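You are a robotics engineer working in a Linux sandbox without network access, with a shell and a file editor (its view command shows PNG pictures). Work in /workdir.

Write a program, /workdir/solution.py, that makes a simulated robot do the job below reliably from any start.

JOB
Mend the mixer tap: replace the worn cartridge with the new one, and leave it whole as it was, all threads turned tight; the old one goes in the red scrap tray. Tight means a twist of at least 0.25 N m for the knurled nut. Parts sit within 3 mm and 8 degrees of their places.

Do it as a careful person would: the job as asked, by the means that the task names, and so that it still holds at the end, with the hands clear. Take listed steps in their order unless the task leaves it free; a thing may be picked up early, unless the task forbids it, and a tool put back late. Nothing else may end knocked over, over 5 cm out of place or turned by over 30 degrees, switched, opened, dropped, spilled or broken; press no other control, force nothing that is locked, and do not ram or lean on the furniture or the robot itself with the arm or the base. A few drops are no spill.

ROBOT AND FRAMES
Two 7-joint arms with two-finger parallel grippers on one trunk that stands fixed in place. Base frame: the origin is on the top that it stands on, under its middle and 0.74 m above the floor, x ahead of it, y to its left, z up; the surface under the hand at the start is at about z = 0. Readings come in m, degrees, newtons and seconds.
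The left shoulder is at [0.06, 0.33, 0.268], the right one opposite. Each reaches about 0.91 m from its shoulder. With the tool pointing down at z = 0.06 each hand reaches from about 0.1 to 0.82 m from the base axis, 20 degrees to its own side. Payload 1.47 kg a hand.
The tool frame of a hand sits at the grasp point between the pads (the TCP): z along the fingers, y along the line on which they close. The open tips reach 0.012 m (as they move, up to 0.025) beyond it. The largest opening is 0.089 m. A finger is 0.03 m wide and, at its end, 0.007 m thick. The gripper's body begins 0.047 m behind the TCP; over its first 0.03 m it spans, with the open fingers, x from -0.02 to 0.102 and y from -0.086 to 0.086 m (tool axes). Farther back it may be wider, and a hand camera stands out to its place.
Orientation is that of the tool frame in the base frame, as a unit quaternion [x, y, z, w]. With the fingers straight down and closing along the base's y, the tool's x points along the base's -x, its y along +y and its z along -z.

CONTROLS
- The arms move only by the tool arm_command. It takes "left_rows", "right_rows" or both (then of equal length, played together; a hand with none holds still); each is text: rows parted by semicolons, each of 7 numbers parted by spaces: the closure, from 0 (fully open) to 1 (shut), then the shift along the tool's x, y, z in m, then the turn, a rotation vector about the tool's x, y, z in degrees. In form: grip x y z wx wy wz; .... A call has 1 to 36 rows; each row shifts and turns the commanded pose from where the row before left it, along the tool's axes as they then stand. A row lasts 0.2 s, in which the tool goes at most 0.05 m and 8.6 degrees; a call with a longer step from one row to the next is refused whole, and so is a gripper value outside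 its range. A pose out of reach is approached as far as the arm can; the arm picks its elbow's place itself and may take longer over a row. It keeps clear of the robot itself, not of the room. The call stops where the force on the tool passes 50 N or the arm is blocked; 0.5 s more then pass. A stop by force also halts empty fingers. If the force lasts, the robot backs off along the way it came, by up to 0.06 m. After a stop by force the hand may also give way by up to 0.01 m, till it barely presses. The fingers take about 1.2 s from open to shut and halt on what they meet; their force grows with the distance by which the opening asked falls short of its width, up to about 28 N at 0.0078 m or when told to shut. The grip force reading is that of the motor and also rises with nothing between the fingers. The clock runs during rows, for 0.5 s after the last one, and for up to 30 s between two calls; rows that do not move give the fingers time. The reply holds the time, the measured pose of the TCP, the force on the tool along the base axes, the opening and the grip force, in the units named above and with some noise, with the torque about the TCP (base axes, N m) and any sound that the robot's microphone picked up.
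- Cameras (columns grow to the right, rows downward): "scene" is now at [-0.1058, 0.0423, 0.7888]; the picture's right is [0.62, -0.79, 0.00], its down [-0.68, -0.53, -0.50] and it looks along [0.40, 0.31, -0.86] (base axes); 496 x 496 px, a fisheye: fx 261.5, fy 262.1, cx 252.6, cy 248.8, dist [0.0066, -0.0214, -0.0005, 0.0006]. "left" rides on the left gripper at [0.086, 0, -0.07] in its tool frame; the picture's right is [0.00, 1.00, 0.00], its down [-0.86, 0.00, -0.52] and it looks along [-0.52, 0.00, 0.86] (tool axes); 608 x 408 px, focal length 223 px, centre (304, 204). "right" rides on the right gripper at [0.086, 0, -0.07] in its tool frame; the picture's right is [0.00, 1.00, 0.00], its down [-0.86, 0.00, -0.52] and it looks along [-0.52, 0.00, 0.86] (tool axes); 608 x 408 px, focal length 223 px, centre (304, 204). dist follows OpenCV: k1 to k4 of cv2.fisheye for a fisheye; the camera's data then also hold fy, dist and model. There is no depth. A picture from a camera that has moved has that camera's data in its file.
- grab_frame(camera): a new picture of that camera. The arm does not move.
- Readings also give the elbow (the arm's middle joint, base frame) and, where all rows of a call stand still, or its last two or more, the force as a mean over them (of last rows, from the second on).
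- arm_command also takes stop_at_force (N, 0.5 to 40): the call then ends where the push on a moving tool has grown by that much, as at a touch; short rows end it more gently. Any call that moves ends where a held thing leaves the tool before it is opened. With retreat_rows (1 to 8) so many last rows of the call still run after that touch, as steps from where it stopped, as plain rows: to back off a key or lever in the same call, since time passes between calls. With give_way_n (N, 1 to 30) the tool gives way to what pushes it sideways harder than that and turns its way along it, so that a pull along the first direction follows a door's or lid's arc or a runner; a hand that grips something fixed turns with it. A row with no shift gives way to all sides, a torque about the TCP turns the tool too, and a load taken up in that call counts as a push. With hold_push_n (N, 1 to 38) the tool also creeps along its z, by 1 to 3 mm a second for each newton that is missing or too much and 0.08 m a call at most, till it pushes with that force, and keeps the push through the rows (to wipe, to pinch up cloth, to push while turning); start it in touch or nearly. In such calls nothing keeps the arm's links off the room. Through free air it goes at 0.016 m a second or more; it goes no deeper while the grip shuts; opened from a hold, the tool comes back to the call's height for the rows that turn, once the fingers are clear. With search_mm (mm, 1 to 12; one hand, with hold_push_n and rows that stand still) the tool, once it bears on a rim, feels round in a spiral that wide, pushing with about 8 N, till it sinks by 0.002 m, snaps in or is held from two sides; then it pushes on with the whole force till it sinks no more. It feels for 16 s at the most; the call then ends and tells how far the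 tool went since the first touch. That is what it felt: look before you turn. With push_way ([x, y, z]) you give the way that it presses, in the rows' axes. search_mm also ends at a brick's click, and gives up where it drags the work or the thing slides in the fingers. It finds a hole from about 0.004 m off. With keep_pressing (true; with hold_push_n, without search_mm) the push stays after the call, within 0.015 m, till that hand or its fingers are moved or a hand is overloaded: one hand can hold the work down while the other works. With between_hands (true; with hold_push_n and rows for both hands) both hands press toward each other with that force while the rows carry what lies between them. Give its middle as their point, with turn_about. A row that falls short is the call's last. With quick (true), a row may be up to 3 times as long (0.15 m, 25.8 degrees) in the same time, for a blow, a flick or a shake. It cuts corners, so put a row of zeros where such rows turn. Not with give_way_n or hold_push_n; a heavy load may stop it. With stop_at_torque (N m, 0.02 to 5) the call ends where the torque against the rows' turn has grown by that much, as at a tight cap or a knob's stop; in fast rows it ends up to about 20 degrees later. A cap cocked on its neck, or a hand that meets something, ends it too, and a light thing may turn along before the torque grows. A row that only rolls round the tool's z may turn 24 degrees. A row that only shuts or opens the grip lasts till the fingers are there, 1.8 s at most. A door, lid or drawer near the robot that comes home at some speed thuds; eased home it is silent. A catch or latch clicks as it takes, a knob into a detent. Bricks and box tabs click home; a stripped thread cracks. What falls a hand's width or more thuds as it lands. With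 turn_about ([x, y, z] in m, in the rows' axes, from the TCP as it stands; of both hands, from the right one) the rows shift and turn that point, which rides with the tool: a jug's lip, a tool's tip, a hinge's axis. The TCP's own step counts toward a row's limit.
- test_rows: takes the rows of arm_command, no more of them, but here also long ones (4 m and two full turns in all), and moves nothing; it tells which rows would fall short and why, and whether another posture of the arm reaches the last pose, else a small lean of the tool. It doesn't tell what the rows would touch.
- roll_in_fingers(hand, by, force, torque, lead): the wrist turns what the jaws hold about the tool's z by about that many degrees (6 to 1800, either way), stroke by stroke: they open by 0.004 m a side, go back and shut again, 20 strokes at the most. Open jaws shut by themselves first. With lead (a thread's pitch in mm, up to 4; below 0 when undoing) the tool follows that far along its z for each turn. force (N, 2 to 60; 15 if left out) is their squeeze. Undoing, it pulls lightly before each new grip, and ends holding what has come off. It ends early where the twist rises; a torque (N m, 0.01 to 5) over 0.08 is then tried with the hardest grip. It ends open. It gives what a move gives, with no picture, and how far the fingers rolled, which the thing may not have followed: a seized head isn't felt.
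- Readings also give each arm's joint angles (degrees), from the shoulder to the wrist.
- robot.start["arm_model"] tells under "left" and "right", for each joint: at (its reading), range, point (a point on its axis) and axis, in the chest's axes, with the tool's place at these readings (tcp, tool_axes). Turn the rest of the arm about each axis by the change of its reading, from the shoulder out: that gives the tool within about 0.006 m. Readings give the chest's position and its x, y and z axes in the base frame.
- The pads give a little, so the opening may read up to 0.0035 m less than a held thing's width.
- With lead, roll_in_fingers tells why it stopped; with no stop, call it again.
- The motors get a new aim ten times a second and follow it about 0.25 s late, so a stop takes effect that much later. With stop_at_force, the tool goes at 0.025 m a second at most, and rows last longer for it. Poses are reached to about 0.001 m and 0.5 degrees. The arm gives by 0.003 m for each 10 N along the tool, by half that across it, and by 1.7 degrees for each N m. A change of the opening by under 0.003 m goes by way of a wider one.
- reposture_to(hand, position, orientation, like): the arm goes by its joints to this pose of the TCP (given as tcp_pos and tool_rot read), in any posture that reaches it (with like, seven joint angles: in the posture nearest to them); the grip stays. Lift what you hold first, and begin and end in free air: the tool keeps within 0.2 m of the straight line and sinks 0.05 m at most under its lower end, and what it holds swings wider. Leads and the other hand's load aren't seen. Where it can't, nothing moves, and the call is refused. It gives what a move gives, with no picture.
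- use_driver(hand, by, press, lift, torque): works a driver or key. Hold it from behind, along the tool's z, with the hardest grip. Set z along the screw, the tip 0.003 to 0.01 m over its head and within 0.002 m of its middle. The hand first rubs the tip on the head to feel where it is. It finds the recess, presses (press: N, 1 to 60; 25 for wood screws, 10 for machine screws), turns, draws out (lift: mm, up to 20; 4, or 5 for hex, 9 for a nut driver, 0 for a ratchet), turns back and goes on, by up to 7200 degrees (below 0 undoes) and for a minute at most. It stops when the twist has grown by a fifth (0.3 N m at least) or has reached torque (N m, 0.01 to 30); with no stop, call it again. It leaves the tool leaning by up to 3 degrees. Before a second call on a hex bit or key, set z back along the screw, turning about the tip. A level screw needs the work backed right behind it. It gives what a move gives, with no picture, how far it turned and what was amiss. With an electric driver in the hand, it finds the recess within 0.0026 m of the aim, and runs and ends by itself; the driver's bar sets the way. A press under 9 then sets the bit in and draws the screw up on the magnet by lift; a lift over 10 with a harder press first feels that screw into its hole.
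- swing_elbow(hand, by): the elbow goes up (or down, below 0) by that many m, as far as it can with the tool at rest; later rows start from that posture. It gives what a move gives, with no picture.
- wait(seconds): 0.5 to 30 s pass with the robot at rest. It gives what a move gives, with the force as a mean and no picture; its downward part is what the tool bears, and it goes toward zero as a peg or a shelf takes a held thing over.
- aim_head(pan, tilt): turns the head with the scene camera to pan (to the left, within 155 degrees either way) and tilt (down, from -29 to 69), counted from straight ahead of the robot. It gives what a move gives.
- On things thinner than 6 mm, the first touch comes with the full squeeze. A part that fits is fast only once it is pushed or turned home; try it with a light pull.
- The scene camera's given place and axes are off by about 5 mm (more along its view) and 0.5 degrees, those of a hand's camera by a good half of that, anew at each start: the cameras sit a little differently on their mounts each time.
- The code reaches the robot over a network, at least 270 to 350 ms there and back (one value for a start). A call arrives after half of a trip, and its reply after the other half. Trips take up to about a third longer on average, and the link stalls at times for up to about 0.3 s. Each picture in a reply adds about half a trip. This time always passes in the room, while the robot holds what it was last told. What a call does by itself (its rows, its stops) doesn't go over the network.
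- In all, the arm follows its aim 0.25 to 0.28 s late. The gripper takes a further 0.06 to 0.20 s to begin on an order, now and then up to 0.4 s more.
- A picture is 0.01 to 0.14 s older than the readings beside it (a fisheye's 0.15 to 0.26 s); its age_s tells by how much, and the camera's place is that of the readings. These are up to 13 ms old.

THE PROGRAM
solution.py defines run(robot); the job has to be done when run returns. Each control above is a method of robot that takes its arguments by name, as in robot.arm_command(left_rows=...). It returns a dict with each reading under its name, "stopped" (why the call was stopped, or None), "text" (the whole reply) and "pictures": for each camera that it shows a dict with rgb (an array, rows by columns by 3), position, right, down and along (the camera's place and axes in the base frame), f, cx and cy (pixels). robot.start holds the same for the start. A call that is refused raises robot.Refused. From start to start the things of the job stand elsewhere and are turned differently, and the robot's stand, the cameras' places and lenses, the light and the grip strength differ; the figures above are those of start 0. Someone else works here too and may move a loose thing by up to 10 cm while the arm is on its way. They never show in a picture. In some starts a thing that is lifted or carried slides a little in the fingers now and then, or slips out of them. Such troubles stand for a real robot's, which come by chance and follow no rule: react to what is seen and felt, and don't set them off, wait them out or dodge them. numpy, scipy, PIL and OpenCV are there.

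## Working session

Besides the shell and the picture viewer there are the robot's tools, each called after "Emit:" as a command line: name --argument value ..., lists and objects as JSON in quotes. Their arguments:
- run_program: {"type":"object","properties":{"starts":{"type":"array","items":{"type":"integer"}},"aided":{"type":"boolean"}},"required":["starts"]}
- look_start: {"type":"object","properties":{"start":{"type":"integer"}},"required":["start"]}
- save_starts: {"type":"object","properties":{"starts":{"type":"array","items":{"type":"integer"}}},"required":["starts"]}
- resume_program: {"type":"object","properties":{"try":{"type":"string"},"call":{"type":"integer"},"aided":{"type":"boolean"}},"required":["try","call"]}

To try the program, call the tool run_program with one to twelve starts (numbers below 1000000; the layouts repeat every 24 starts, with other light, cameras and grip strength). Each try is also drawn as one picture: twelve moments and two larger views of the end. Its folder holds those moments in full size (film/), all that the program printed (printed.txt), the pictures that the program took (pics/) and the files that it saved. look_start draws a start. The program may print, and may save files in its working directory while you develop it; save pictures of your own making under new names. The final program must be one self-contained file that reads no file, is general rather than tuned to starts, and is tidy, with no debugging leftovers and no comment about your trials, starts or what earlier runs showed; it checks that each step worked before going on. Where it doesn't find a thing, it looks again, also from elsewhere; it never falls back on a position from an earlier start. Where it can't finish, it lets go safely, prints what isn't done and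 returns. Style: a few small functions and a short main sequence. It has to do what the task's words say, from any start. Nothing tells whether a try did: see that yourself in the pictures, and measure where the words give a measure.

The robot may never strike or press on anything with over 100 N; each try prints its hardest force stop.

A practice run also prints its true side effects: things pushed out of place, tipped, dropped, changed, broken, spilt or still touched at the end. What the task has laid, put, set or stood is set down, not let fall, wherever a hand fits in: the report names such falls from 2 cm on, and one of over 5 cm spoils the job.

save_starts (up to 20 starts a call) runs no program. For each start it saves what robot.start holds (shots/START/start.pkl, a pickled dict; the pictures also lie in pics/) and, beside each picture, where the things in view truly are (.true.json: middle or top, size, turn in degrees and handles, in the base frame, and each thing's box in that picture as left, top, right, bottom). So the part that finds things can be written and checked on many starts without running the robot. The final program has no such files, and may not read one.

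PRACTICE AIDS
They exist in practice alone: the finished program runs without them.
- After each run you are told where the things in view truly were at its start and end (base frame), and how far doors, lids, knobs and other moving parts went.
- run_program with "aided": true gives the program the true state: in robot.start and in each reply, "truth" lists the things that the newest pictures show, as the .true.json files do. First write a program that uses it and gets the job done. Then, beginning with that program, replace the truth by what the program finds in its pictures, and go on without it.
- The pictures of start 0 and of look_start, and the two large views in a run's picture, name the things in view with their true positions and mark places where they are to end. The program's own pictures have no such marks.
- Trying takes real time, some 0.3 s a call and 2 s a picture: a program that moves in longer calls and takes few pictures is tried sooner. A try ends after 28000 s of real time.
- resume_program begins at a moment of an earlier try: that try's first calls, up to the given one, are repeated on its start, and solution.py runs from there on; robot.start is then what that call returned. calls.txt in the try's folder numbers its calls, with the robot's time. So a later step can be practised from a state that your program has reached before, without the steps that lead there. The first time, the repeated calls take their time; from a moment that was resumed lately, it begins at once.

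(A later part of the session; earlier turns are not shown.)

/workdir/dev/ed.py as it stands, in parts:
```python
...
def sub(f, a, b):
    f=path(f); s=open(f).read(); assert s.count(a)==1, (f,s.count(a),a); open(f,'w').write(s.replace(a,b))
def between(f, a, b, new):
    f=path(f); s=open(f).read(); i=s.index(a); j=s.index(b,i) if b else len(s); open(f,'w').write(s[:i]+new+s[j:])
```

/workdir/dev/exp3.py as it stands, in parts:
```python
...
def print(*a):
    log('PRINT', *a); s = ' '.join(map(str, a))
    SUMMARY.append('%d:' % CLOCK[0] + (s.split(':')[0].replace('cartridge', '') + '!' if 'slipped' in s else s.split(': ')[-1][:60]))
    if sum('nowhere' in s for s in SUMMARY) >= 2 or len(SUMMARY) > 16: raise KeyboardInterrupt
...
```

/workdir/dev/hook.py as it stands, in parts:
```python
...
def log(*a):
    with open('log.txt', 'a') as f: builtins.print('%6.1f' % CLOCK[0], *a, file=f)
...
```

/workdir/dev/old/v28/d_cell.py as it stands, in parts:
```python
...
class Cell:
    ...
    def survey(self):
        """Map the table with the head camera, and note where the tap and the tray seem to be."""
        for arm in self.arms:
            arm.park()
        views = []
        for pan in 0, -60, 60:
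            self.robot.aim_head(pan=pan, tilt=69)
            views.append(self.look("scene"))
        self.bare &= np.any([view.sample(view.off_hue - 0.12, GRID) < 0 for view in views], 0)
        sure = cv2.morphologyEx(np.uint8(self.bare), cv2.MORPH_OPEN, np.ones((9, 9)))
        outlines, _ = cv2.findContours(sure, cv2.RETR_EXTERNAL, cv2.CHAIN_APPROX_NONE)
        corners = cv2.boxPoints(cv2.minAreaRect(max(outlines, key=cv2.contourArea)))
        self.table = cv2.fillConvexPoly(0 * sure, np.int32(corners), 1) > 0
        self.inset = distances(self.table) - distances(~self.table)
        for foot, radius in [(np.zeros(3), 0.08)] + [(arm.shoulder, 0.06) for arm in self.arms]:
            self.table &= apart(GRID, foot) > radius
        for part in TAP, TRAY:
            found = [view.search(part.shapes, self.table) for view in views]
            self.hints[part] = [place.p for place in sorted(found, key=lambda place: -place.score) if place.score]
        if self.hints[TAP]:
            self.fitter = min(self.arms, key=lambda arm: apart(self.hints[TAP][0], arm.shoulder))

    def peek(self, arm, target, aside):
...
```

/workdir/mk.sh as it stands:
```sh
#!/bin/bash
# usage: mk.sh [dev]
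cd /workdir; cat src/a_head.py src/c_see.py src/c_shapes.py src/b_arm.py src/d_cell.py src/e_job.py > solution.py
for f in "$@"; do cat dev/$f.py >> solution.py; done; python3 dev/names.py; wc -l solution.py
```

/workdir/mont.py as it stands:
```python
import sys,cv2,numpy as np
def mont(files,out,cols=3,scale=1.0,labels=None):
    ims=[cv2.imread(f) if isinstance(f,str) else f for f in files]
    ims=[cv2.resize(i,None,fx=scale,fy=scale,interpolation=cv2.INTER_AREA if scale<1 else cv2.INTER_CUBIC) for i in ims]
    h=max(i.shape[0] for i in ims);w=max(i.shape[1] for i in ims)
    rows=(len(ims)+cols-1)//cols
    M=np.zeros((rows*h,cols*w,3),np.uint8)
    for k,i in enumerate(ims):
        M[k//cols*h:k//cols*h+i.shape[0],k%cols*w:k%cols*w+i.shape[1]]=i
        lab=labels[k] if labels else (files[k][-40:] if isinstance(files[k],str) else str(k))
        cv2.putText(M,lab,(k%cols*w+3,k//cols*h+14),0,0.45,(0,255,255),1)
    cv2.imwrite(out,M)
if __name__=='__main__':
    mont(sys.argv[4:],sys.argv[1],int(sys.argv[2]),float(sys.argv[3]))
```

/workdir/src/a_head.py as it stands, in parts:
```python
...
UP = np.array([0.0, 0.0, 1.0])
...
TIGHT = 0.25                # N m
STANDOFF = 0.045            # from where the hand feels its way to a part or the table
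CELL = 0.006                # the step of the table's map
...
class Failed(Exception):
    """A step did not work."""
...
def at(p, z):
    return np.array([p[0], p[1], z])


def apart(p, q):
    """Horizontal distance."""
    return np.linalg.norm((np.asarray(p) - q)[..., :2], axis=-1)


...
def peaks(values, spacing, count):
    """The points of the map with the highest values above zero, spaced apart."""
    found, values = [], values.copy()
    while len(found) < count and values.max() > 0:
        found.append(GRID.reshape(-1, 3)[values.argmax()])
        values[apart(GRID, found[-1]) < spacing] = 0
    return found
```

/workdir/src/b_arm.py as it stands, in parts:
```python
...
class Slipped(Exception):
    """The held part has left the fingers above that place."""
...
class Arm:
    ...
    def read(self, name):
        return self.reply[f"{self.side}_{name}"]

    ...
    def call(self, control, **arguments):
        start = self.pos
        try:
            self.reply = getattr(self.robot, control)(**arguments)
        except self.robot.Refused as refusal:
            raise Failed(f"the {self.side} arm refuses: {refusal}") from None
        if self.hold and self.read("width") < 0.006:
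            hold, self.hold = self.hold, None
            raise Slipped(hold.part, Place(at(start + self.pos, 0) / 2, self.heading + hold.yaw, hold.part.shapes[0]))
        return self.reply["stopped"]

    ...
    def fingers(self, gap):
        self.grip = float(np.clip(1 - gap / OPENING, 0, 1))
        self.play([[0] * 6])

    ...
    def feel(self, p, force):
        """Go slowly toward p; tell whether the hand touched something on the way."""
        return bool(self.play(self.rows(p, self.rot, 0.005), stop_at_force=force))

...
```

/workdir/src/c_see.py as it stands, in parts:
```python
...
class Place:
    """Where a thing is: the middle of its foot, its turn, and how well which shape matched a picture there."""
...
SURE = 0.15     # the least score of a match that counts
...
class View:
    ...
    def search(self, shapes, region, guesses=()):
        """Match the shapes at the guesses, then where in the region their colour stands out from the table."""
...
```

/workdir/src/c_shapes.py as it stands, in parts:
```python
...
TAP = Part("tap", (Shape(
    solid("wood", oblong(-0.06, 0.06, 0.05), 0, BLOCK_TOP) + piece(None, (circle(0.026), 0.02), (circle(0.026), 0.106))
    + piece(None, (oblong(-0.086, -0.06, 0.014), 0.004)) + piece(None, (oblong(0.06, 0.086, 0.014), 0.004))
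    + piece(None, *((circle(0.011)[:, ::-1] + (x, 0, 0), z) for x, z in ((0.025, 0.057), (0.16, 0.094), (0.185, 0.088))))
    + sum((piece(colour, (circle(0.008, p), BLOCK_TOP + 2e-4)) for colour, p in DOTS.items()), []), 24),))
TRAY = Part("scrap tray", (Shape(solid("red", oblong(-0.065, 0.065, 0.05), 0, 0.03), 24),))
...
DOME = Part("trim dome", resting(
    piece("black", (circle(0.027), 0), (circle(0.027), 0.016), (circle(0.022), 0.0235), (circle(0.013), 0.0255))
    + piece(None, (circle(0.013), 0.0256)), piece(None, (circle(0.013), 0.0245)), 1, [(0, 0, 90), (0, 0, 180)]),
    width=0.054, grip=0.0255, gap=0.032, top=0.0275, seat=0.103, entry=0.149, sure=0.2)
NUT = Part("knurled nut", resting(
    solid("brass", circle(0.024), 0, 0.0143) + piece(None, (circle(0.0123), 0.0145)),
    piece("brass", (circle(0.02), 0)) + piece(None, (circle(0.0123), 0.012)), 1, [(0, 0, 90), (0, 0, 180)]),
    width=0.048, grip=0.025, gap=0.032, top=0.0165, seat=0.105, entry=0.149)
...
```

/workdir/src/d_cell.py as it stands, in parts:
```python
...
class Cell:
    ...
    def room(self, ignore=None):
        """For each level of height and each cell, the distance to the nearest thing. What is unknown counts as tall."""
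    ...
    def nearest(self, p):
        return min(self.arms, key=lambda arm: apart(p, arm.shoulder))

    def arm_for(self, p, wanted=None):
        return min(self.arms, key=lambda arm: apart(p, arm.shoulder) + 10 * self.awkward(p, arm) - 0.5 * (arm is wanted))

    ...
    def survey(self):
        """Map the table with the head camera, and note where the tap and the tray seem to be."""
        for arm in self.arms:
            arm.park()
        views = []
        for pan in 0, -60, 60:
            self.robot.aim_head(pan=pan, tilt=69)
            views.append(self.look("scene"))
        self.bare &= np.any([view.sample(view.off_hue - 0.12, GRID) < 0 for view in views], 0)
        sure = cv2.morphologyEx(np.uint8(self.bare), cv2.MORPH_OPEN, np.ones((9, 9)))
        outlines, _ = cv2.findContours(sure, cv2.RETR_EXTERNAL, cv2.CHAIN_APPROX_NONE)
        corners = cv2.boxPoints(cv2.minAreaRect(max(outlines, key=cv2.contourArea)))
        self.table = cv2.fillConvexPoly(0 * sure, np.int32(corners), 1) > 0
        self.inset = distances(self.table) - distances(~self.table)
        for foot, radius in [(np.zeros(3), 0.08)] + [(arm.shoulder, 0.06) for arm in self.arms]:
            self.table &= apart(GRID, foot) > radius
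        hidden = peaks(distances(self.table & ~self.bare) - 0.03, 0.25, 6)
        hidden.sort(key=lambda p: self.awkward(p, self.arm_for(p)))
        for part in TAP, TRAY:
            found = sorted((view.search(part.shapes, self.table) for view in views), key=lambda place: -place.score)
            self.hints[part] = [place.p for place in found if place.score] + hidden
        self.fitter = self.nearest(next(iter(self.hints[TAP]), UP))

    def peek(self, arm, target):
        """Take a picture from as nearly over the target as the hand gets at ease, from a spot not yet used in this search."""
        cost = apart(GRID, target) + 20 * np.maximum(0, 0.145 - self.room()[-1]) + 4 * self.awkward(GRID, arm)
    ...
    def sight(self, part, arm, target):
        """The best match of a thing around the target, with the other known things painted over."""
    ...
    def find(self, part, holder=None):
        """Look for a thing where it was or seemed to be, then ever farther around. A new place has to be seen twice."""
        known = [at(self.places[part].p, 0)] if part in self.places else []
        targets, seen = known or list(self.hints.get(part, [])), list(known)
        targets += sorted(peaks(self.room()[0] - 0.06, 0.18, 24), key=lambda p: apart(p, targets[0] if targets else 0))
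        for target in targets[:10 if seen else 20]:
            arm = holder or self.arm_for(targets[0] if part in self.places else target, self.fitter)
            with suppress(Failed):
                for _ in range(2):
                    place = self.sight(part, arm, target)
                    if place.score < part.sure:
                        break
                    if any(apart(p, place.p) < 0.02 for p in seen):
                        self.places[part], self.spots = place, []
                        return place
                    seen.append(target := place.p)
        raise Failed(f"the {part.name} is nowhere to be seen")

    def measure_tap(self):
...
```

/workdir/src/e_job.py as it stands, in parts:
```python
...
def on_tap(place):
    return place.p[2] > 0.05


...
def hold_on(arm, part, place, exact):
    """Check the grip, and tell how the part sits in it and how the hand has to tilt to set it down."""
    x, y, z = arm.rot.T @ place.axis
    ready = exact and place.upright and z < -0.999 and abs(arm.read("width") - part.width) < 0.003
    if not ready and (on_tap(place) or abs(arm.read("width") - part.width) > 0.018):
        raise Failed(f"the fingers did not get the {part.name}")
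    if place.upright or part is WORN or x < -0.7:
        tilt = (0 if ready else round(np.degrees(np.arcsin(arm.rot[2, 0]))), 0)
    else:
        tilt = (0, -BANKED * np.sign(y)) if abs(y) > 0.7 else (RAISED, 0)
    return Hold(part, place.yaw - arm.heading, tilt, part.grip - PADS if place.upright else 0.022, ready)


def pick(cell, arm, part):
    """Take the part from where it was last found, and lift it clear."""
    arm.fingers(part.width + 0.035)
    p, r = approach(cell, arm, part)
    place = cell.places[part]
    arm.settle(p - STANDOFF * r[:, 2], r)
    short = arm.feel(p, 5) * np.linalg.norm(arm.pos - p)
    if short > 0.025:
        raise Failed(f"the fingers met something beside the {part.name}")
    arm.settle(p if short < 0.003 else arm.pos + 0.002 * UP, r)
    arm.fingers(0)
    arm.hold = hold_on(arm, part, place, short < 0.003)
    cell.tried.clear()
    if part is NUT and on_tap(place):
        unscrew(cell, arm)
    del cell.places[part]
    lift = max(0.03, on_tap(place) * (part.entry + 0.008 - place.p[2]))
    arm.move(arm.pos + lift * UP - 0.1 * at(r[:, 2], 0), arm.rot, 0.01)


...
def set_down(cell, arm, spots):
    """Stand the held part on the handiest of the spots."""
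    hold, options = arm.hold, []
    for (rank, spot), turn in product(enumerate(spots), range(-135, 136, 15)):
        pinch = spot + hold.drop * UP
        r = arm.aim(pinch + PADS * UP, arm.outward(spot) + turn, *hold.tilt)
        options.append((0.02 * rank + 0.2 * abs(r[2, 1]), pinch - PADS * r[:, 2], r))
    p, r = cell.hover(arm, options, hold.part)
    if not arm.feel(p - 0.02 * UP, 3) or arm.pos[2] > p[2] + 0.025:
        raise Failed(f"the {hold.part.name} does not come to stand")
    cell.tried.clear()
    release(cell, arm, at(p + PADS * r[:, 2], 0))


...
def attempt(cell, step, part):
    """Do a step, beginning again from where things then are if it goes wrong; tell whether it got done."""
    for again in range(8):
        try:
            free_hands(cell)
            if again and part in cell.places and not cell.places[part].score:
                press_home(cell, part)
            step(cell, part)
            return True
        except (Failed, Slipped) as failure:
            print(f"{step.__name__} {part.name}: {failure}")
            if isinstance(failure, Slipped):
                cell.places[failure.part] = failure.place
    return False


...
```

```bash
cd /workdir; mkdir -p dev/old/v29 && cp src/* dev/old/v29/; cat > /tmp/e1.py <<'EOF'
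exec(open('/workdir/dev/ed.py').read())
sub('head', 'STANDOFF = 0.045 ', 'ASKEW = 0.018               # by how much the width of a held part can differ from its own\nSTANDOFF = 0.045 ')
sub('arm', 'if self.hold and self.read("width") < 0.006:', 'if self.hold and self.read("width") < self.hold.part.width - ASKEW:')
sub('job', '''    ready = exact and place.upright and z < -0.999 and abs(arm.read("width") - part.width) < 0.003
    if not ready and (on_tap(place) or abs(arm.read("width") - part.width) > 0.018):
''', '''    misfit = abs(arm.read("width") - part.width)
    ready = exact and place.upright and z < -0.999 and misfit < 0.003
    if not ready and (part in (NUT, DOME) if on_tap(place) else misfit > ASKEW):
''')
sub('job', 'if not arm.feel(p - 0.02 * UP, 3) or', 'if not arm.feel(p - 0.04 * UP, 3) or')
sub('job', '''    arm.fingers(0)
    arm.hold = hold
''', '''    arm.fingers(0)
    if abs(arm.read("width") - NUT.width) > 0.004:
        raise Slipped(NUT, Place(at(p, 0), shape=NUT.shapes[0]))
    arm.hold = hold
''')
sub('job', 'for again in range(8):', 'for again in range(12):')
sub('cell', '''        for part in TAP, TRAY:
            found = sorted((view.search(part.shapes, self.table) for view in views), key=lambda place: -place.score)
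            self.hints[part] = [place.p for place in found if place.score] + hidden
        self.fitter = self.nearest(next(iter(self.hints[TAP]), UP))
''', '''        for part in TAP, TRAY:
            found = sorted((view.search(part.shapes, self.table) for view in views), key=lambda place: -place.score)
            self.hints[part] = [place.p for place in found if place.score] + hidden
            if part is TRAY and found[0].score > SURE:
                self.places[part] = found[0]
        self.fitter = self.nearest(next(iter(self.hints[TAP]), UP))
''')
between('cell', '        known = [at(self.places[part].p, 0)]', '        raise Failed(f"the {part.name} is nowhere', '''        known = [at(self.places[part].p, 0)] if part in self.places else []
        targets, seen = known + self.hints.get(part, []), list(known)
        targets += sorted(peaks(self.room()[0] - 0.06, 0.18, 24), key=lambda p: apart(p, targets[0] if targets else 0))
        for target in targets[:10 if known else 20]:
            arm = holder or self.arm_for(known[0] if known else target, self.fitter)
            with suppress(Failed):
                for _ in range(2):
                    place = self.sight(part, arm, target)
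                    if place.score < part.sure:
                        break
                    self.places[part] = place
                    if any(apart(p, place.p) < 0.02 for p in seen):
                        self.spots = []
                        return place
                    seen.append(target := place.p)
''')
EOF
python3 /tmp/e1.py; cat dev/ed.py; sed -n '/def find/,/nowhere/p' src/d_cell.py
```

```text
import os
os.chdir('/workdir')
def path(f): return f if '/' in f else 'src/'+[x for x in os.listdir('src') if x.endswith(f+'.py')][0]
def sub(f, a, b):
    f=path(f); s=open(f).read(); assert s.count(a)==1, (f,s.count(a),a); open(f,'w').write(s.replace(a,b))
def between(f, a, b, new):
    f=path(f); s=open(f).read(); i=s.index(a); j=s.index(b,i) if b else len(s); open(f,'w').write(s[:i]+new+s[j:])
    def find(self, part, holder=None):
        """Look for a thing where it was or seemed to be, then ever farther around. A new place has to be seen twice."""
        known = [at(self.places[part].p, 0)] if part in self.places else []
        targets, seen = known + self.hints.get(part, []), list(known)
        targets += sorted(peaks(self.room()[0] - 0.06, 0.18, 24), key=lambda p: apart(p, targets[0] if targets else 0))
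        for target in targets[:10 if known else 20]:
            arm = holder or self.arm_for(known[0] if known else target, self.fitter)
            with suppress(Failed):
                for _ in range(2):
                    place = self.sight(part, arm, target)
                    if place.score < part.sure:
                        break
                    self.places[part] = place
                    if any(apart(p, place.p) < 0.02 for p in seen):
                        self.spots = []
                        return place
                    seen.append(target := place.p)
        raise Failed(f"the {part.name} is nowhere to be seen")
```

```bash
cd /workdir; cat > /tmp/e2.py <<'EOF'
exec(open('/workdir/dev/ed.py').read())
sub('cell', '''        self.fitter = self.nearest(next(iter(self.hints[TAP]), UP))
''', '''        if self.hints[TAP]:
            self.fitter = self.nearest(self.hints[TAP][0])
''')
EOF
python3 /tmp/e2.py; ./mk.sh hook exp3
```

```text
unused: ['b_survey_search']
1188 solution.py
```

Emit:
run_program --starts '[20,16,13,10,21,23,4,14]' --aided true

```text
start 20: the program ran to its end; ended at 567 s after 155 calls; force stops 0; side effects: none; picture: runs/032_start20/film.png
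truly, at the start (base frame, m): new cartridge middle [0.311, 0.219, 0.035], turned 67.0 degrees; tap handle middle [0.185, -0.002, 0.15], turned -90.0 degrees; trim dome middle [0.185, 0.03, 0.117], turned -90.0 degrees; leaflet middle [0.533, 0.043, 0.133], turned -109.0 degrees
truly, at the end (base frame, m): new cartridge middle [0.311, 0.219, 0.035], turned 67.0 degrees; tap handle middle [0.076, 0.051, 0.012], turned -26.0 degrees; trim dome middle [0.185, 0.03, 0.117], turned -90.0 degrees; worn cartridge middle [0.185, 0.03, 0.115], turned -90.0 degrees; scrap top [0.055, -0.53, 0.004], turned -94.0 degrees
['tap err [ 1.1 -0.2] -0.0', '243:remove handle!', '411:the handle is nowhere to be seen', '566:the handle is nowhere to be seen', 'ABORT'] cpu 319 t 566

start 16: the program ran to its end; ended at 1361 s after 635 calls; force stops 0; side effects: none; picture: runs/032_start16/film.png
truly, at the start (base frame, m): new cartridge middle [0.255, -0.325, 0.035], turned -174.0 degrees; tap handle middle [0.165, -0.148, 0.15], turned 90.0 degrees; trim dome middle [0.165, -0.18, 0.117], turned 90.0 degrees; scrap top [0.295, 0.38, 0.004], turned 86.0 degrees
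truly, at the end (base frame, m): tap handle middle [0.164, -0.148, 0.15], turned 92.0 degrees; trim dome middle [0.165, -0.18, 0.117], turned -133.0 degrees; worn cartridge middle [0.296, 0.381, 0.039], turned 30.0 degrees; scrap top [0.295, 0.38, 0.004], turned 86.0 degrees
['tap err [-0.2 -0.9] -0.1', '173:remove trim dome!', '208:the fingers did not get the trim dome', '242:the fingers did not get the trim dome', '283:remove trim dome!', '462:remove knurled nut!', '500:remove knurled nut!', '612:scrap worn !', '1214:fit trim dome!', '1360:The tap is mended.'] cpu 90 t 1360

start 13: the program ran to its end; ended at 1021 s after 515 calls; force stops 0; side effects: none; picture: runs/032_start13/film.png
truly, at the start (base frame, m): new cartridge middle [0.703, 0.096, 0.035], turned -36.0 degrees; tap handle middle [0.548, 0.065, 0.15], turned 180.0 degrees; trim dome middle [0.58, 0.065, 0.117], turned 180.0 degrees; scrap top [0.02, 0.195, 0.004], turned 176.0 degrees; leaflet middle [0.551, -0.21, 0.133], turned -161.0 degrees
truly, at the end (base frame, m): tap handle middle [0.548, 0.065, 0.15], turned 180.0 degrees; trim dome middle [0.58, 0.065, 0.117], turned -176.0 degrees; worn cartridge middle [0.02, 0.204, 0.039], turned 171.0 degrees; scrap top [0.02, 0.195, 0.004], turned 176.0 degrees
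['tap err [0.7 0.3] 0.4', '153:remove trim dome!', '298:remove knurled nut!', '351:remove knurled nut!', '438:remove knurled nut!', '817:fit trim dome!', '855:out of reach', '1020:The tap is mended.'] cpu 59 t 1020

start 10: the program ran to its end; ended at 1345 s after 676 calls; force stops 1, the hardest at 50 N; side effects: none; picture: runs/032_start10/film.png
truly, at the start (base frame, m): new cartridge middle [0.118, -0.082, 0.035], turned 143.0 degrees; tap handle middle [0.115, 0.102, 0.15], turned 90.0 degrees; trim dome middle [0.115, 0.07, 0.117], turned 90.0 degrees
truly, at the end (base frame, m): tap handle middle [0.115, 0.102, 0.15], turned 89.0 degrees; trim dome middle [0.115, 0.07, 0.117], turned -41.0 degrees
['tap err [-0.6 -0.8] 0.0', '110:remove handle!', '157:remove trim dome!', '333:remove knurled nut!', '536:the new cartridge is not where it was', '588:fit new !', '639:the fingers did not get the new cartridge', '869:fit knurled nut!', '1077:fit trim dome!', '1345:The tap is mended.'] cpu 98 t 1345

start 21: the program ran to its end; ended at 1243 s after 623 calls; force stops 0; side effects: none; picture: runs/032_start21/film.png
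truly, at the start (base frame, m): new cartridge middle [0.154, -0.03, 0.035], turned -133.0 degrees; tap handle middle [0.235, -0.152, 0.15], turned -90.0 degrees; trim dome middle [0.235, -0.12, 0.117], turned -90.0 degrees; leaflet middle [0.589, -0.235, 0.133], turned -106.0 degrees
truly, at the end (base frame, m): tap handle middle [0.236, -0.152, 0.15], turned -89.0 degrees; trim dome middle [0.235, -0.12, 0.117], turned -150.0 degrees; worn cartridge middle [0.104, -0.68, 0.039], turned -131.0 degrees; scrap top [0.105, -0.68, 0.004], turned -94.0 degrees
['tap err [0.1 0.3] 0.1', '413:fit new !', '635:fit knurled nut!', '675:the force on the tool changed by as much as was asked; the c', '782:fit knurled nut!', '844:fit knurled nut!', '919:fit knurled nut!', '967:fit knurled nut!', '1243:The tap is mended.'] cpu 75 t 1243

start 23: the program ran to its end; ended at 1162 s after 520 calls; force stops 0; side effects: mt lever was dropped, not set down; mt new was dropped, not set down; picture: runs/032_start23/film.png
truly, at the start (base frame, m): new cartridge middle [0.148, -0.227, 0.035], turned 86.0 degrees; tap handle middle [0.235, -0.152, 0.15], turned -90.0 degrees; trim dome middle [0.235, -0.12, 0.117], turned -90.0 degrees; scrap top [0.105, -0.68, 0.004], turned -94.0 degrees; leaflet middle [0.57, -0.179, 0.133], turned -80.0 degrees
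truly, at the end (base frame, m): new cartridge middle [0.041, -0.254, 0.017], turned -130.0 degrees; tap handle middle [0.329, 0.256, 0.017], turned -45.0 degrees; knurled nut middle [0.365, -0.249, 0.008], turned -30.0 degrees; trim dome middle [0.28, 0.093, 0.014], turned -132.0 degrees; leaflet middle [0.57, -0.179, 0.133], turned -80.0 degrees
['tap err [ 0.2 -0.7] -0.2', '136:remove handle!', '400:remove knurled nut!', '553:fit new !', '654:fit new !', '693:fit new !', '769:fit new !', '954:fit new !', '1053:the new cartridge is nowhere to be seen', '1161:the new cartridge is nowhere to be seen', 'ABORT'] cpu 245 t 1161

start 4: the program ran to its end; ended at 1313 s after 646 calls; force stops 0; side effects: none; picture: runs/032_start4/film.png
truly, at the start (base frame, m): new cartridge middle [0.307, -0.24, 0.035], turned -2.0 degrees; tap handle middle [0.165, -0.148, 0.15], turned 90.0 degrees; trim dome middle [0.165, -0.18, 0.117], turned 90.0 degrees; scrap top [0.295, 0.38, 0.004], turned 86.0 degrees
truly, at the end (base frame, m): tap handle middle [0.166, -0.147, 0.15], turned 88.0 degrees; trim dome middle [0.165, -0.18, 0.117], turned 61.0 degrees; worn cartridge middle [0.311, 0.382, 0.029], turned 54.0 degrees; scrap top [0.295, 0.38, 0.004], turned 86.0 degrees
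['tap err [-0.7  0. ] 0.1', '286:remove knurled nut!', '354:remove knurled nut!', '499:scrap worn !', '840:fit knurled nut!', '1140:fit trim dome!', '1178:out of reach', '1180:fit trim dome!', '1312:The tap is mended.'] cpu 76 t 1312

start 14: the program ran to its end; ended at 1377 s after 691 calls; force stops 0; side effects: none; picture: runs/032_start14/film.png
truly, at the start (base frame, m): new cartridge middle [0.184, -0.313, 0.035], turned -112.0 degrees; tap handle middle [0.115, -0.098, 0.15], turned 90.0 degrees; trim dome middle [0.115, -0.13, 0.117], turned 90.0 degrees
truly, at the end (base frame, m): new cartridge middle [0.115, -0.131, 0.114], turned 89.0 degrees; tap handle middle [0.115, -0.098, 0.15], turned 89.0 degrees; knurled nut middle [0.115, -0.13, 0.113], turned -59.0 degrees; trim dome middle [0.115, -0.13, 0.117], turned -91.0 degrees; worn cartridge middle [0.245, 0.433, 0.039], turned 150.0 degrees; scrap top [0.245, 0.43, 0.004], turned 86.0 degrees
['tap err [-0.6 -0.2] -0.3', '152:remove trim dome!', '197:remove trim dome!', '225:the fingers did not get the trim dome', '260:the fingers did not get the trim dome', '303:remove trim dome!', '348:remove trim dome!', '378:the fingers did not get the trim dome', '416:the fingers did not get the trim dome', '460:remove trim dome!', '497:remove trim dome!', '658:remove knurled nut!', '1376:The tap is mended.'] cpu 65 t 1376
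```

```bash
cd /workdir; grep -E "SEARCH|PRINT|LOOK|reposture" runs/032_start20/log.txt | awk '$1>230' | sed -e 's/ F \[.*//' | cut -c1-150 | head -48; cat dev/dv.py
```

```text
 234.7 LOOK 26 held
 243.5 PRINT remove handle: the handle slipped from the fingers
 247.1    reposture_to l [0.1866, 0.0301, 0.2296] h -11.6 lean 0.2
 252.8 LOOK 27 pressed
 258.5    reposture_to l [0.2261, 0.0318, 0.2301] h 268.5 lean 0.2
 258.5 LOOK 28 peek
 258.5 SEARCH handle score 0.21 shape 1 at [0.2453 0.0545 0.    ] err [197.7 -10.3] yaw -58.4 tilt 174
 269.5    reposture_to l [0.2617, 0.0801, 0.2299] h -50.9 lean 0.2
 269.5 LOOK 29 peek
 269.5 SEARCH handle score 0.18 shape 1 at [0.2451 0.0539 0.    ] err [197.4 -10.9] yaw -56.8 tilt 174
 282.9    reposture_to l [0.3099, 0.116, 0.23] h 243.5 lean 0.2
 282.9 LOOK 30 peek
 282.9 SEARCH handle score 0.16 shape 2 at [0.5171 0.2537 0.    ] err [469.4 188.9] yaw 50.1 tilt 174
 295.1    reposture_to l [0.2141, -0.0946, 0.2297] h -60.0 lean 0.1
 295.1 LOOK 31 peek
 295.1 SEARCH handle score 0.26 shape 3 at [0.0474 0.0654 0.    ] err [-0.2  0.5] yaw 179.8 tilt 174
 307.2    reposture_to l [0.1478, 0.1279, 0.3491] h -58.2 lean 0.3
 309.5 LOOK 32 peek
 309.5 SEARCH handle score 0.16 shape 2 at [0.1264 0.0567 0.    ] err [78.7 -8.1] yaw -69.6 tilt 174
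 321.8    reposture_to l [0.2022, 0.158, 0.2293] h 262.5 lean 0.2
 321.8 LOOK 33 peek
 321.8 SEARCH handle score 0.16 shape 2 at [-0.0163  0.3739  0.    ] err [-63.9 309.1] yaw 146.9 tilt 174
 335.0    reposture_to l [0.2502, -0.1432, 0.2295] h 11.8 lean 0.2
 335.0 LOOK 34 peek
 335.0 SEARCH handle score 0.16 shape 0 at [0.0453 0.067  0.    ] err [-2.3  2.2] yaw -4.3 tilt 174
 349.8    reposture_to l [0.2801, 0.32, 0.3497] h -89.8 lean 0.4
 352.1 LOOK 35 peek
 352.1 SEARCH handle score 0.19 shape 2 at [0.516  0.2573 0.    ] err [468.3 192.5] yaw 23.2 tilt 174
 368.0    reposture_to l [0.3701, 0.2781, 0.2296] h 75.8 lean 0.2
 368.0 LOOK 36 peek
 368.0 SEARCH handle score 0.14 shape 2 at [ 0.4218 -0.0098  0.    ] err [374.1 -74.6] yaw 95.1 tilt 174
 383.4    reposture_to l [0.256, -0.0465, 0.3497] h 227.6 lean 0.3
 385.7 LOOK 37 peek
 385.7 SEARCH handle score 0.14 shape 2 at [0.4719 0.1568 0.    ] err [424.2  92. ] yaw 86.0 tilt 174
 396.5    reposture_to l [0.1959, 0.0864, 0.23] h -36.4 lean 0.3
 396.5 LOOK 38 peek
 396.5 SEARCH handle score 0.17 shape 1 at [0.2426 0.0467 0.    ] err [194.9 -18.1] yaw -54.6 tilt 174
 411.7    reposture_to l [0.2862, -0.2265, 0.2301] h 206.6 lean 0.2
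 411.7 LOOK 39 peek
 411.7 SEARCH handle score 0.20 shape 1 at [ 0.4172 -0.0243  0.    ] err [369.5 -89.1] yaw -80.2 tilt 174
 411.7 PRINT remove handle: the handle is nowhere to be seen
 426.1    reposture_to l [0.262, 0.1523, 0.3502] h -68.0 lean 0.3
 428.5 LOOK 40 peek
 428.5 SEARCH handle score 0.18 shape 1 at [0.2477 0.0735 0.    ] err [200.    8.7] yaw -59.3 tilt 174
 441.5    reposture_to l [0.2439, 0.2127, 0.2304] h -84.8 lean 0.3
 441.5 LOOK 41 peek
 441.5 SEARCH handle score 0.17 shape 2 at [0.5165 0.2562 0.    ] err [468.8 191.4] yaw 35.7 tilt 174
 455.8    reposture_to l [0.1784, -0.141, 0.2302] h -76.9 lean 0.3
import sys,pickle,glob,cv2,numpy as np
sys.path.insert(0,'/workdir')
from mont import mont
fs=sys.argv[3:]
mont([pickle.load(open(f,'rb'))['P']['rgb'][:,:,::-1].copy() for f in fs],'/workdir/v/m.png',int(sys.argv[1]),float(sys.argv[2]),[f[5:].replace('/data','')[:-4] for f in fs])
```

View /workdir/runs/032_start20/film.png

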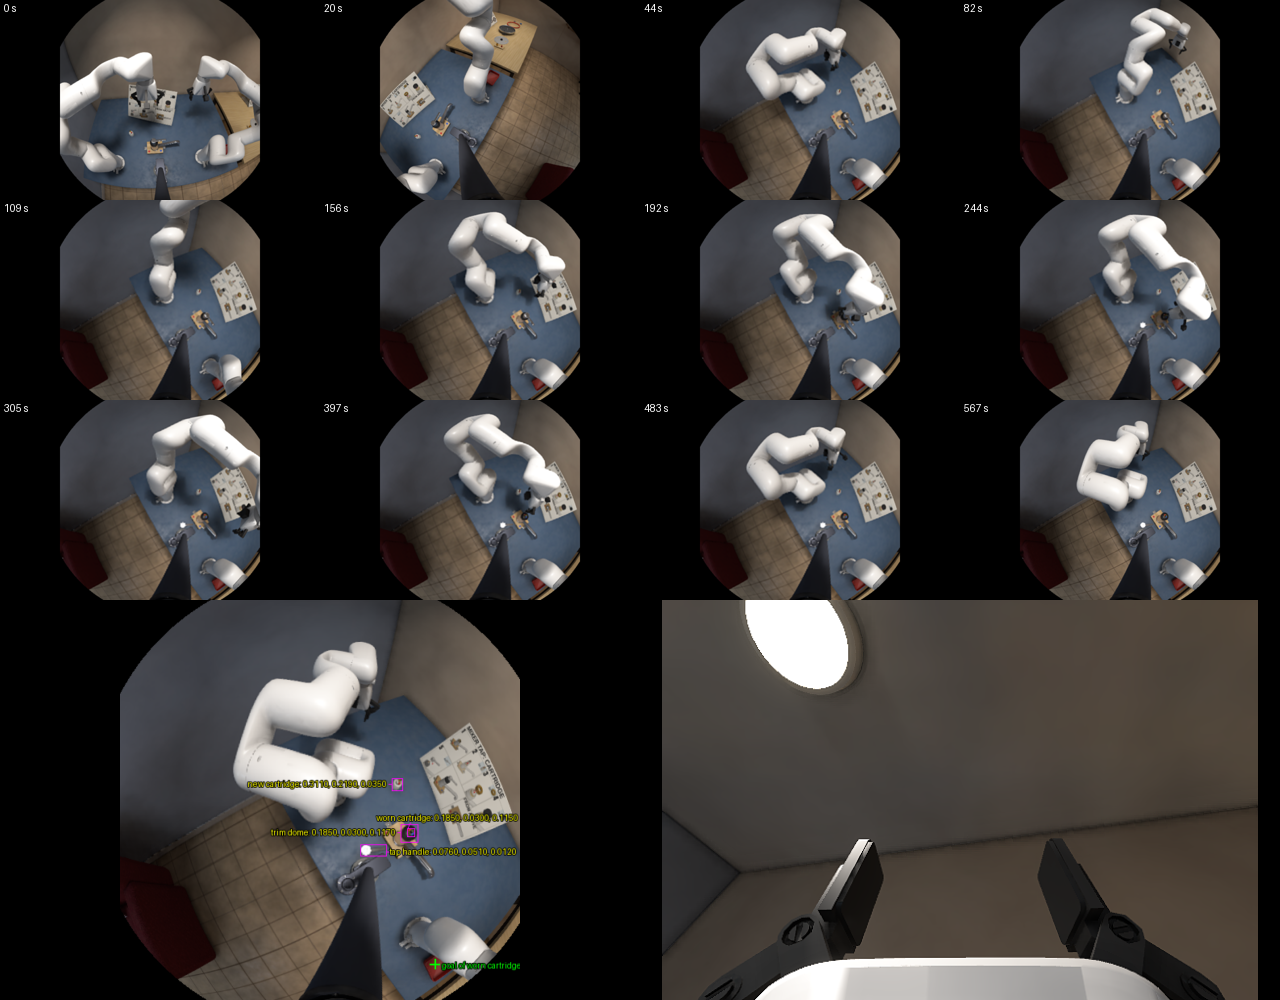

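```bash
cd /workdir; grep -E "SEARCH|PRINT|TAP|reposture" runs/032_start20/log.txt | awk '$1<235' | sed -e 's/ F \[.*//' | cut -c1-150 | head -70; python3 dev/dv.py 3 0.8 runs/032_start20/data/0{28,31,32,34,35,38}_*.pkl
```

```text
   3.5    reposture_to l [0.3248, 0.0303, 0.3501] h -48.7 lean 0.2
   7.0    reposture_to l [0.1398, 0.2406, 1.1278] h -48.6 lean 175.0
  12.1    reposture_to r [0.4544, -0.2613, 0.3505] h 9.9 lean 0.2
  15.6    reposture_to r [0.1779, -0.3095, 1.1281] h 9.6 lean 174.9
  23.1 SEARCH tap score 0.27 shape 0 at [0.1855 0.027  0.    ] err [ 0.5 -3. ] yaw 0.5
  23.1 SEARCH tap score 0.29 shape 0 at [0.1817 0.03   0.    ] err [-3.3  0. ] yaw 0.5
  23.1 SEARCH tap score 0.28 shape 0 at [0.1903 0.0285 0.    ] err [ 5.3 -1.5] yaw 0.9
  23.1 SEARCH scrap tray score 0.10 shape 0 at [ 0.0117 -0.5354  0.    ] err [-43.3  -5.4] yaw -165.2
  23.1 SEARCH scrap tray score 0.21 shape 0 at [ 0.05  -0.529  0.   ] err [-5.  1.] yaw -179.3
  23.1 SEARCH scrap tray score 0.13 shape 0 at [ 0.0314 -0.5208  0.    ] err [-23.6   9.2] yaw -154.4
  32.6    reposture_to l [0.3245, 0.0304, 0.3501] h -48.5 lean 0.4
  35.5    reposture_to l [0.3586, 0.3918, 0.2304] h -26.0 lean 0.0
  35.5 SEARCH tap score 0.10 shape 0 at [0.1852 0.0284 0.    ] err [ 0.2 -1.6] yaw -0.5
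  43.9    reposture_to l [0.2741, 0.3732, 0.2304] h -13.6 lean 0.5
  43.9 SEARCH tap score 0.15 shape 0 at [0.1862 0.0291 0.    ] err [ 1.2 -0.9] yaw 0.5
  54.9    reposture_to l [0.257, 0.4335, 0.2303] h -10.2 lean 0.2
  54.9 SEARCH tap score 0.09 shape 0 at [0.1861 0.0282 0.    ] err [ 1.1 -1.8] yaw 0.0
  64.9    reposture_to l [0.417, 0.3806, 0.2301] h -31.7 lean 0.2
  64.9 SEARCH tap score 0.09 shape 0 at [0.1849 0.0281 0.    ] err [-0.1 -1.9] yaw 0.0
  74.0    reposture_to l [0.4896, 0.4156, 0.2299] h 13.2 lean 0.2
  74.0 SEARCH tap score 0.04 shape 0 at [0.6194 0.1759 0.    ] err [434.4 145.9] yaw 159.8
  81.7    reposture_to l [0.6038, 0.41, 0.2296] h 21.9 lean 0.3
  81.7 SEARCH tap score 0.02 shape 0 at [0.7357 0.1855 0.    ] err [550.7 155.5] yaw 166.4
  89.0    reposture_to l [0.326, 0.0307, 0.35] h -48.6 lean 0.3
  92.6    reposture_to l [0.1398, 0.2414, 1.128] h -48.5 lean 175.0
  96.1    reposture_to r [0.4543, -0.262, 0.3496] h 9.8 lean 0.3
  98.2    reposture_to r [0.3997, -0.466, 0.2295] h -77.2 lean 0.3
  98.2 SEARCH tap score 0.03 shape 0 at [ 0.1764 -0.6104  0.    ] err [  -8.6 -640.4] yaw 49.2
 110.7    reposture_to r [0.4544, -0.261, 0.3507] h 10.2 lean 0.2
 114.3    reposture_to r [0.1778, -0.3097, 1.1279] h 10.0 lean 175.1
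 118.8    reposture_to l [0.325, 0.0298, 0.3496] h -48.7 lean 0.3
 121.8    reposture_to l [0.1839, 0.5114, 0.2305] h 84.4 lean 0.3
 121.8 SEARCH tap score 0.02 shape 0 at [0.0575 0.4694 0.    ] err [-127.5  439.4] yaw 83.9
 132.5    reposture_to l [0.268, 0.2411, 0.2304] h -71.8 lean 0.2
 132.5 SEARCH tap score 0.02 shape 0 at [0.2081 0.0619 0.    ] err [23.1 31.9] yaw 43.1
 139.9    reposture_to l [0.3405, 0.1996, 0.2304] h -4.7 lean 0.4
 139.9 SEARCH tap score 0.25 shape 0 at [0.1855 0.031  0.    ] err [0.5 1. ] yaw -0.9
 145.1    reposture_to l [0.2262, 0.0317, 0.2303] h -88.9 lean 0.1
 145.1 SEARCH tap score 0.10 shape 0 at [0.187  0.0291 0.    ] err [ 2.  -0.9] yaw 0.0
 155.9    reposture_to l [0.3163, 0.1281, 0.2298] h -37.9 lean 0.0
 155.9 SEARCH tap score 0.22 shape 0 at [0.1863 0.0302 0.    ] err [1.3 0.2] yaw -0.9
 170.6    reposture_to l [0.1257, 0.0307, 0.2301] h 42.5 lean 0.2
 176.3    reposture_to l [0.1265, 0.0311, 0.3502] h -37.3 lean 0.3
 179.8    reposture_to l [0.1263, 0.0308, 0.2305] h 242.7 lean 0.2
 185.7    reposture_to l [0.1269, 0.031, 0.3508] h 162.4 lean 0.3
 192.3    reposture_to l [0.1562, 0.0308, 0.2301] h 47.6 lean 0.1
 197.9    reposture_to l [0.1559, 0.0304, 0.3505] h -32.2 lean 0.2
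 201.3    reposture_to l [0.1567, 0.03, 0.2299] h 247.8 lean 0.3
 207.0    reposture_to l [0.1564, 0.0304, 0.3506] h 167.6 lean 0.3
 207.0 TAP score 0.22 shape 0 at [0.1861 0.0298 0.    ] err [ 1.1 -0.2] yaw -0.0 fitter left mount [ 1.  -0.9  2.6 -4.2  3.8 -1. ]
 211.5    reposture_to l [0.2259, 0.0317, 0.2302] h -60.8 lean 0.2
 211.5 SEARCH new cartridge score 0.17 shape 0 at [0.3114 0.2179 0.    ] err [ 0.4 -1.1] yaw 5.5
 218.7    reposture_to l [0.3105, 0.2184, 0.2301] h -24.2 lean 0.3
 218.7 SEARCH new cartridge score 0.37 shape 0 at [0.3119 0.2191 0.    ] err [0.9 0.1] yaw -1.4
 224.3    reposture_to l [0.1868, 0.0297, 0.2302] h -89.9 lean 0.3
```

View /workdir/v/m.png

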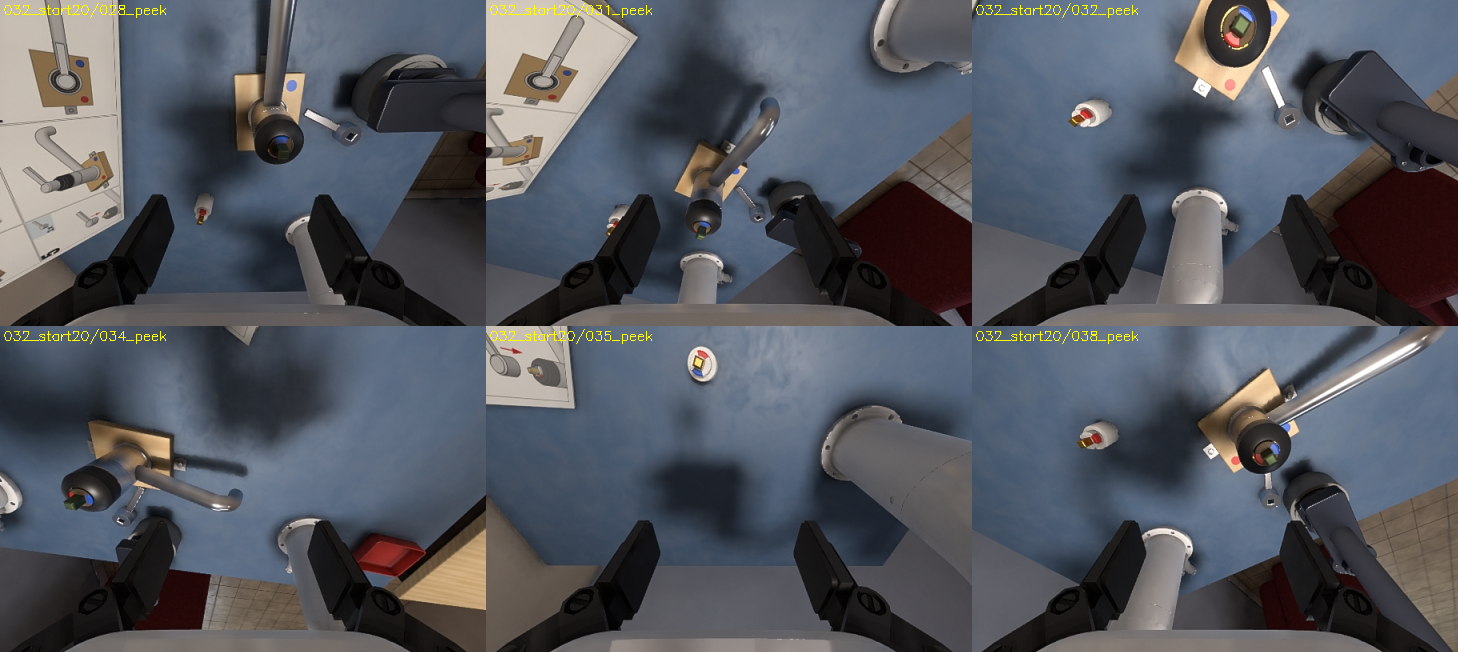

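```bash
cd /workdir; cat > dev/t20.py <<'EOF'
import re,glob,numpy as np
H=[];P=[]
for d in sorted(glob.glob('runs/0[23]*_start*')):
    try: L=open(d+'/log.txt').read().split('\n')
    except: continue
    pos=None; head={'tap':[], 'scrap tray':[]}; hand=[]; tag=None
    for l in L:
        if ' LOOK ' in l: tag=l.split()[-1]
        m=re.search(r'(reposture_to|play|move) [lr] \[([^\]]*)\]',l)
        if m: pos=np.array(m.group(2).replace(',',' ').split(),float)
        m=re.search(r'SEARCH (tap|scrap tray) score (\S+) shape \S+ at \[([^\]]*)\] err \[([^\]]*)\] yaw (\S+)',l)
        if m:
            p=np.array(m.group(3).split(),float); e=np.array(m.group(4).split(),float); s=float(m.group(2)); y=float(m.group(5))
            if tag=='survey': head[m.group(1)].append((s,np.linalg.norm(e),y))
            elif m.group(1)=='tap': P.append((np.linalg.norm(pos[:2]-(p[:2]-e/1e3)),pos[2],s,np.linalg.norm(e),y))
    if head['tap']:
        f=lambda h:' '.join('%.2f/%d/%d'%x for x in sorted(h[:3],reverse=True))
        H.append((int(d.split('start')[1]),f(head['tap']),f(head['scrap tray'])))
seen=set()
for h in sorted(H):
    if h[0] not in seen: print(*h,sep='  |  '); seen.add(h[0])
P=np.array(P)
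for a,b in zip([0,.06,.1,.15,.2,.25,.3,.35],[.06,.1,.15,.2,.25,.3,.35,.5]):
    q=P[(P[:,0]>=a)&(P[:,0]<b)]
    if len(q): print(a,b,len(q),np.percentile(q[:,2],[0,10,50,90]).round(2),'bad',((q[:,3]>20)|(abs(q[:,4])>10)).sum())
EOF
python3 dev/t20.py
```

```text
0  |  0.25/3/0 0.22/10/0 0.21/6/0  |  0.49/6/-179 0.48/6/179 0.42/5/-179
1  |  0.26/5/0 0.22/12/0 0.21/10/0  |  0.52/11/-179 0.44/9/-178 0.43/12/179
2  |  0.21/9/0 0.20/11/0 0.19/9/0  |  0.50/10/-179 0.49/10/179 0.45/11/179
3  |  0.22/19/0 0.22/16/0 0.20/3/0  |  0.52/10/178 0.50/10/179 0.44/11/179
4  |  0.29/14/0 0.29/13/0 0.20/12/6  |  0.53/11/0 0.52/12/0 0.50/19/0
5  |  0.27/10/0 0.26/15/0 0.25/7/-1  |  0.40/19/178 0.38/11/178 0.15/19/176
6  |  0.29/5/0 0.27/5/0 0.19/10/0  |  0.52/9/0 0.51/13/0 0.50/5/1
7  |  0.21/2/0 0.18/15/0 0.15/10/0  |  0.52/9/178 0.51/9/179 0.46/7/179
8  |  0.28/5/0 0.28/5/0 0.27/7/0  |  0.41/3/177 0.35/3/178 0.23/14/179
9  |  0.17/4/0 0.17/4/0 0.15/2/0  |  0.49/0/179 0.48/0/178 0.43/1/179
10  |  0.18/13/0 0.15/11/0 0.15/11/0  |  
11  |  0.27/2/1 0.26/5/0 0.25/9/0  |  0.28/2/-179 0.11/11/-179 0.09/2/178
12  |  0.26/3/0 0.25/7/0 0.25/4/0  |  0.30/0/-177 0.17/11/-176 0.09/7/-179
13  |  0.20/9/0 0.19/14/0 0.17/4/0  |  0.48/8/179 0.45/13/179 0.42/3/-179
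14  |  0.26/11/1 0.25/11/0 0.16/9/0  |  0.35/18/-3 0.35/15/-2 0.19/11/-21
16  |  0.29/4/0 0.28/6/0 0.23/0/1  |  0.55/0/1 0.53/5/1 0.52/7/1
17  |  0.27/5/0 0.21/9/0 0.21/7/0  |  0.05/82/54 0.04/92/71 0.00/741/-86
20  |  0.28/5/0 0.28/3/0 0.27/2/0  |  0.20/4/-179 0.13/25/-155 0.11/43/-165
21  |  0.26/10/0 0.25/10/0 0.25/8/0  |  0.23/6/-178 0.15/27/-165 0.10/4/179
23  |  0.26/21/1 0.26/14/0 0.25/16/0  |  0.33/18/179 0.12/18/-176 0.10/20/179
24  |  0.23/11/0 0.20/7/0 0.18/8/0  |  0.50/3/179 0.48/1/178 0.45/3/179
25  |  0.23/10/0 0.21/8/0 0.18/9/0  |  0.53/4/178 0.51/1/-179 0.46/1/-179
26  |  0.25/9/0 0.22/10/0 0.19/8/0  |  0.51/7/-179 0.49/6/178 0.45/8/-179
27  |  0.25/14/0 0.22/19/0 0.20/22/0  |  0.49/13/-179 0.46/13/-179 0.43/13/-179
28  |  0.30/7/0 0.28/9/0 0.22/10/2  |  0.56/12/0 0.53/8/0 0.52/13/0
29  |  0.29/12/0 0.28/13/0 0.28/13/0  |  0.42/17/-179 0.25/23/179 0.24/21/-176
30  |  0.28/10/0 0.26/9/0 0.20/14/7  |  0.53/12/0 0.51/15/0 0.50/12/0
31  |  0.25/10/0 0.21/8/0 0.20/13/0  |  0.52/0/179 0.50/3/-179 0.43/4/-179
32  |  0.30/6/0 0.29/4/1 0.27/13/0  |  0.42/10/179 0.32/30/-179 0.20/0/178
33  |  0.22/10/0 0.20/12/0 0.16/14/0  |  0.52/7/179 0.49/6/179 0.45/7/178
34  |  0.17/2/0 0.17/2/0 0.15/2/-1  |  0.00/675/-86 0.00/675/-86 0.00/675/-86
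35  |  0.29/6/0 0.28/5/1 0.27/6/0  |  0.23/3/-179 0.13/37/-166 0.07/46/-167
36  |  0.30/6/1 0.28/7/0 0.27/6/0  |  0.29/7/179 0.13/9/-178 0.11/11/178
37  |  0.26/11/0 0.22/14/0 0.22/13/0  |  0.52/8/-179 0.50/5/179 0.45/10/-179
38  |  0.28/11/1 0.23/5/0 0.19/8/0  |  0.31/8/0 0.31/3/-2 0.17/12/-1
39  |  0.25/3/0 0.23/15/0 0.18/13/0  |  0.51/13/179 0.48/15/179 0.44/9/-179
40  |  0.30/7/0 0.26/9/1 0.20/8/1  |  0.54/9/0 0.53/10/0 0.52/6/0
41  |  0.20/9/-1 0.15/9/0 0.14/5/0  |  0.07/88/56 0.04/89/70 0.00/741/-86
42  |  0.24/10/0 0.21/12/0 0.18/9/0  |  0.51/12/179 0.49/8/-179 0.44/8/179
43  |  0.21/16/0 0.20/5/0 0.16/12/0  |  0.48/1/179 0.46/1/179 0.42/3/-178
44  |  0.27/9/0 0.27/8/0 0.27/6/0  |  0.22/9/-177 0.13/40/-153 0.11/40/-166
45  |  0.31/7/1 0.28/4/0 0.27/3/0  |  0.20/6/-178 0.09/9/-177 0.06/10/178
46  |  0.20/17/0 0.18/14/0 0.15/15/0  |  0.53/13/179 0.52/13/179 0.45/14/179
47  |  0.26/15/2 0.25/10/0 0.25/9/0  |  0.29/14/-178 0.16/49/-165 0.10/23/179
0 0.06 7 [0.1  0.15 0.25 0.28] bad 0
0.06 0.1 1 [0.24 0.24 0.24 0.24] bad 0
0.15 0.2 10 [0.22 0.27 0.29 0.31] bad 0
0.2 0.25 92 [0.02 0.2  0.26 0.3 ] bad 4
0.25 0.3 3 [0.2  0.2  0.21 0.31] bad 0
0.3 0.35 7 [0.15 0.16 0.19 0.24] bad 0
0.35 0.5 32 [0.   0.03 0.09 0.15] bad 8
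```

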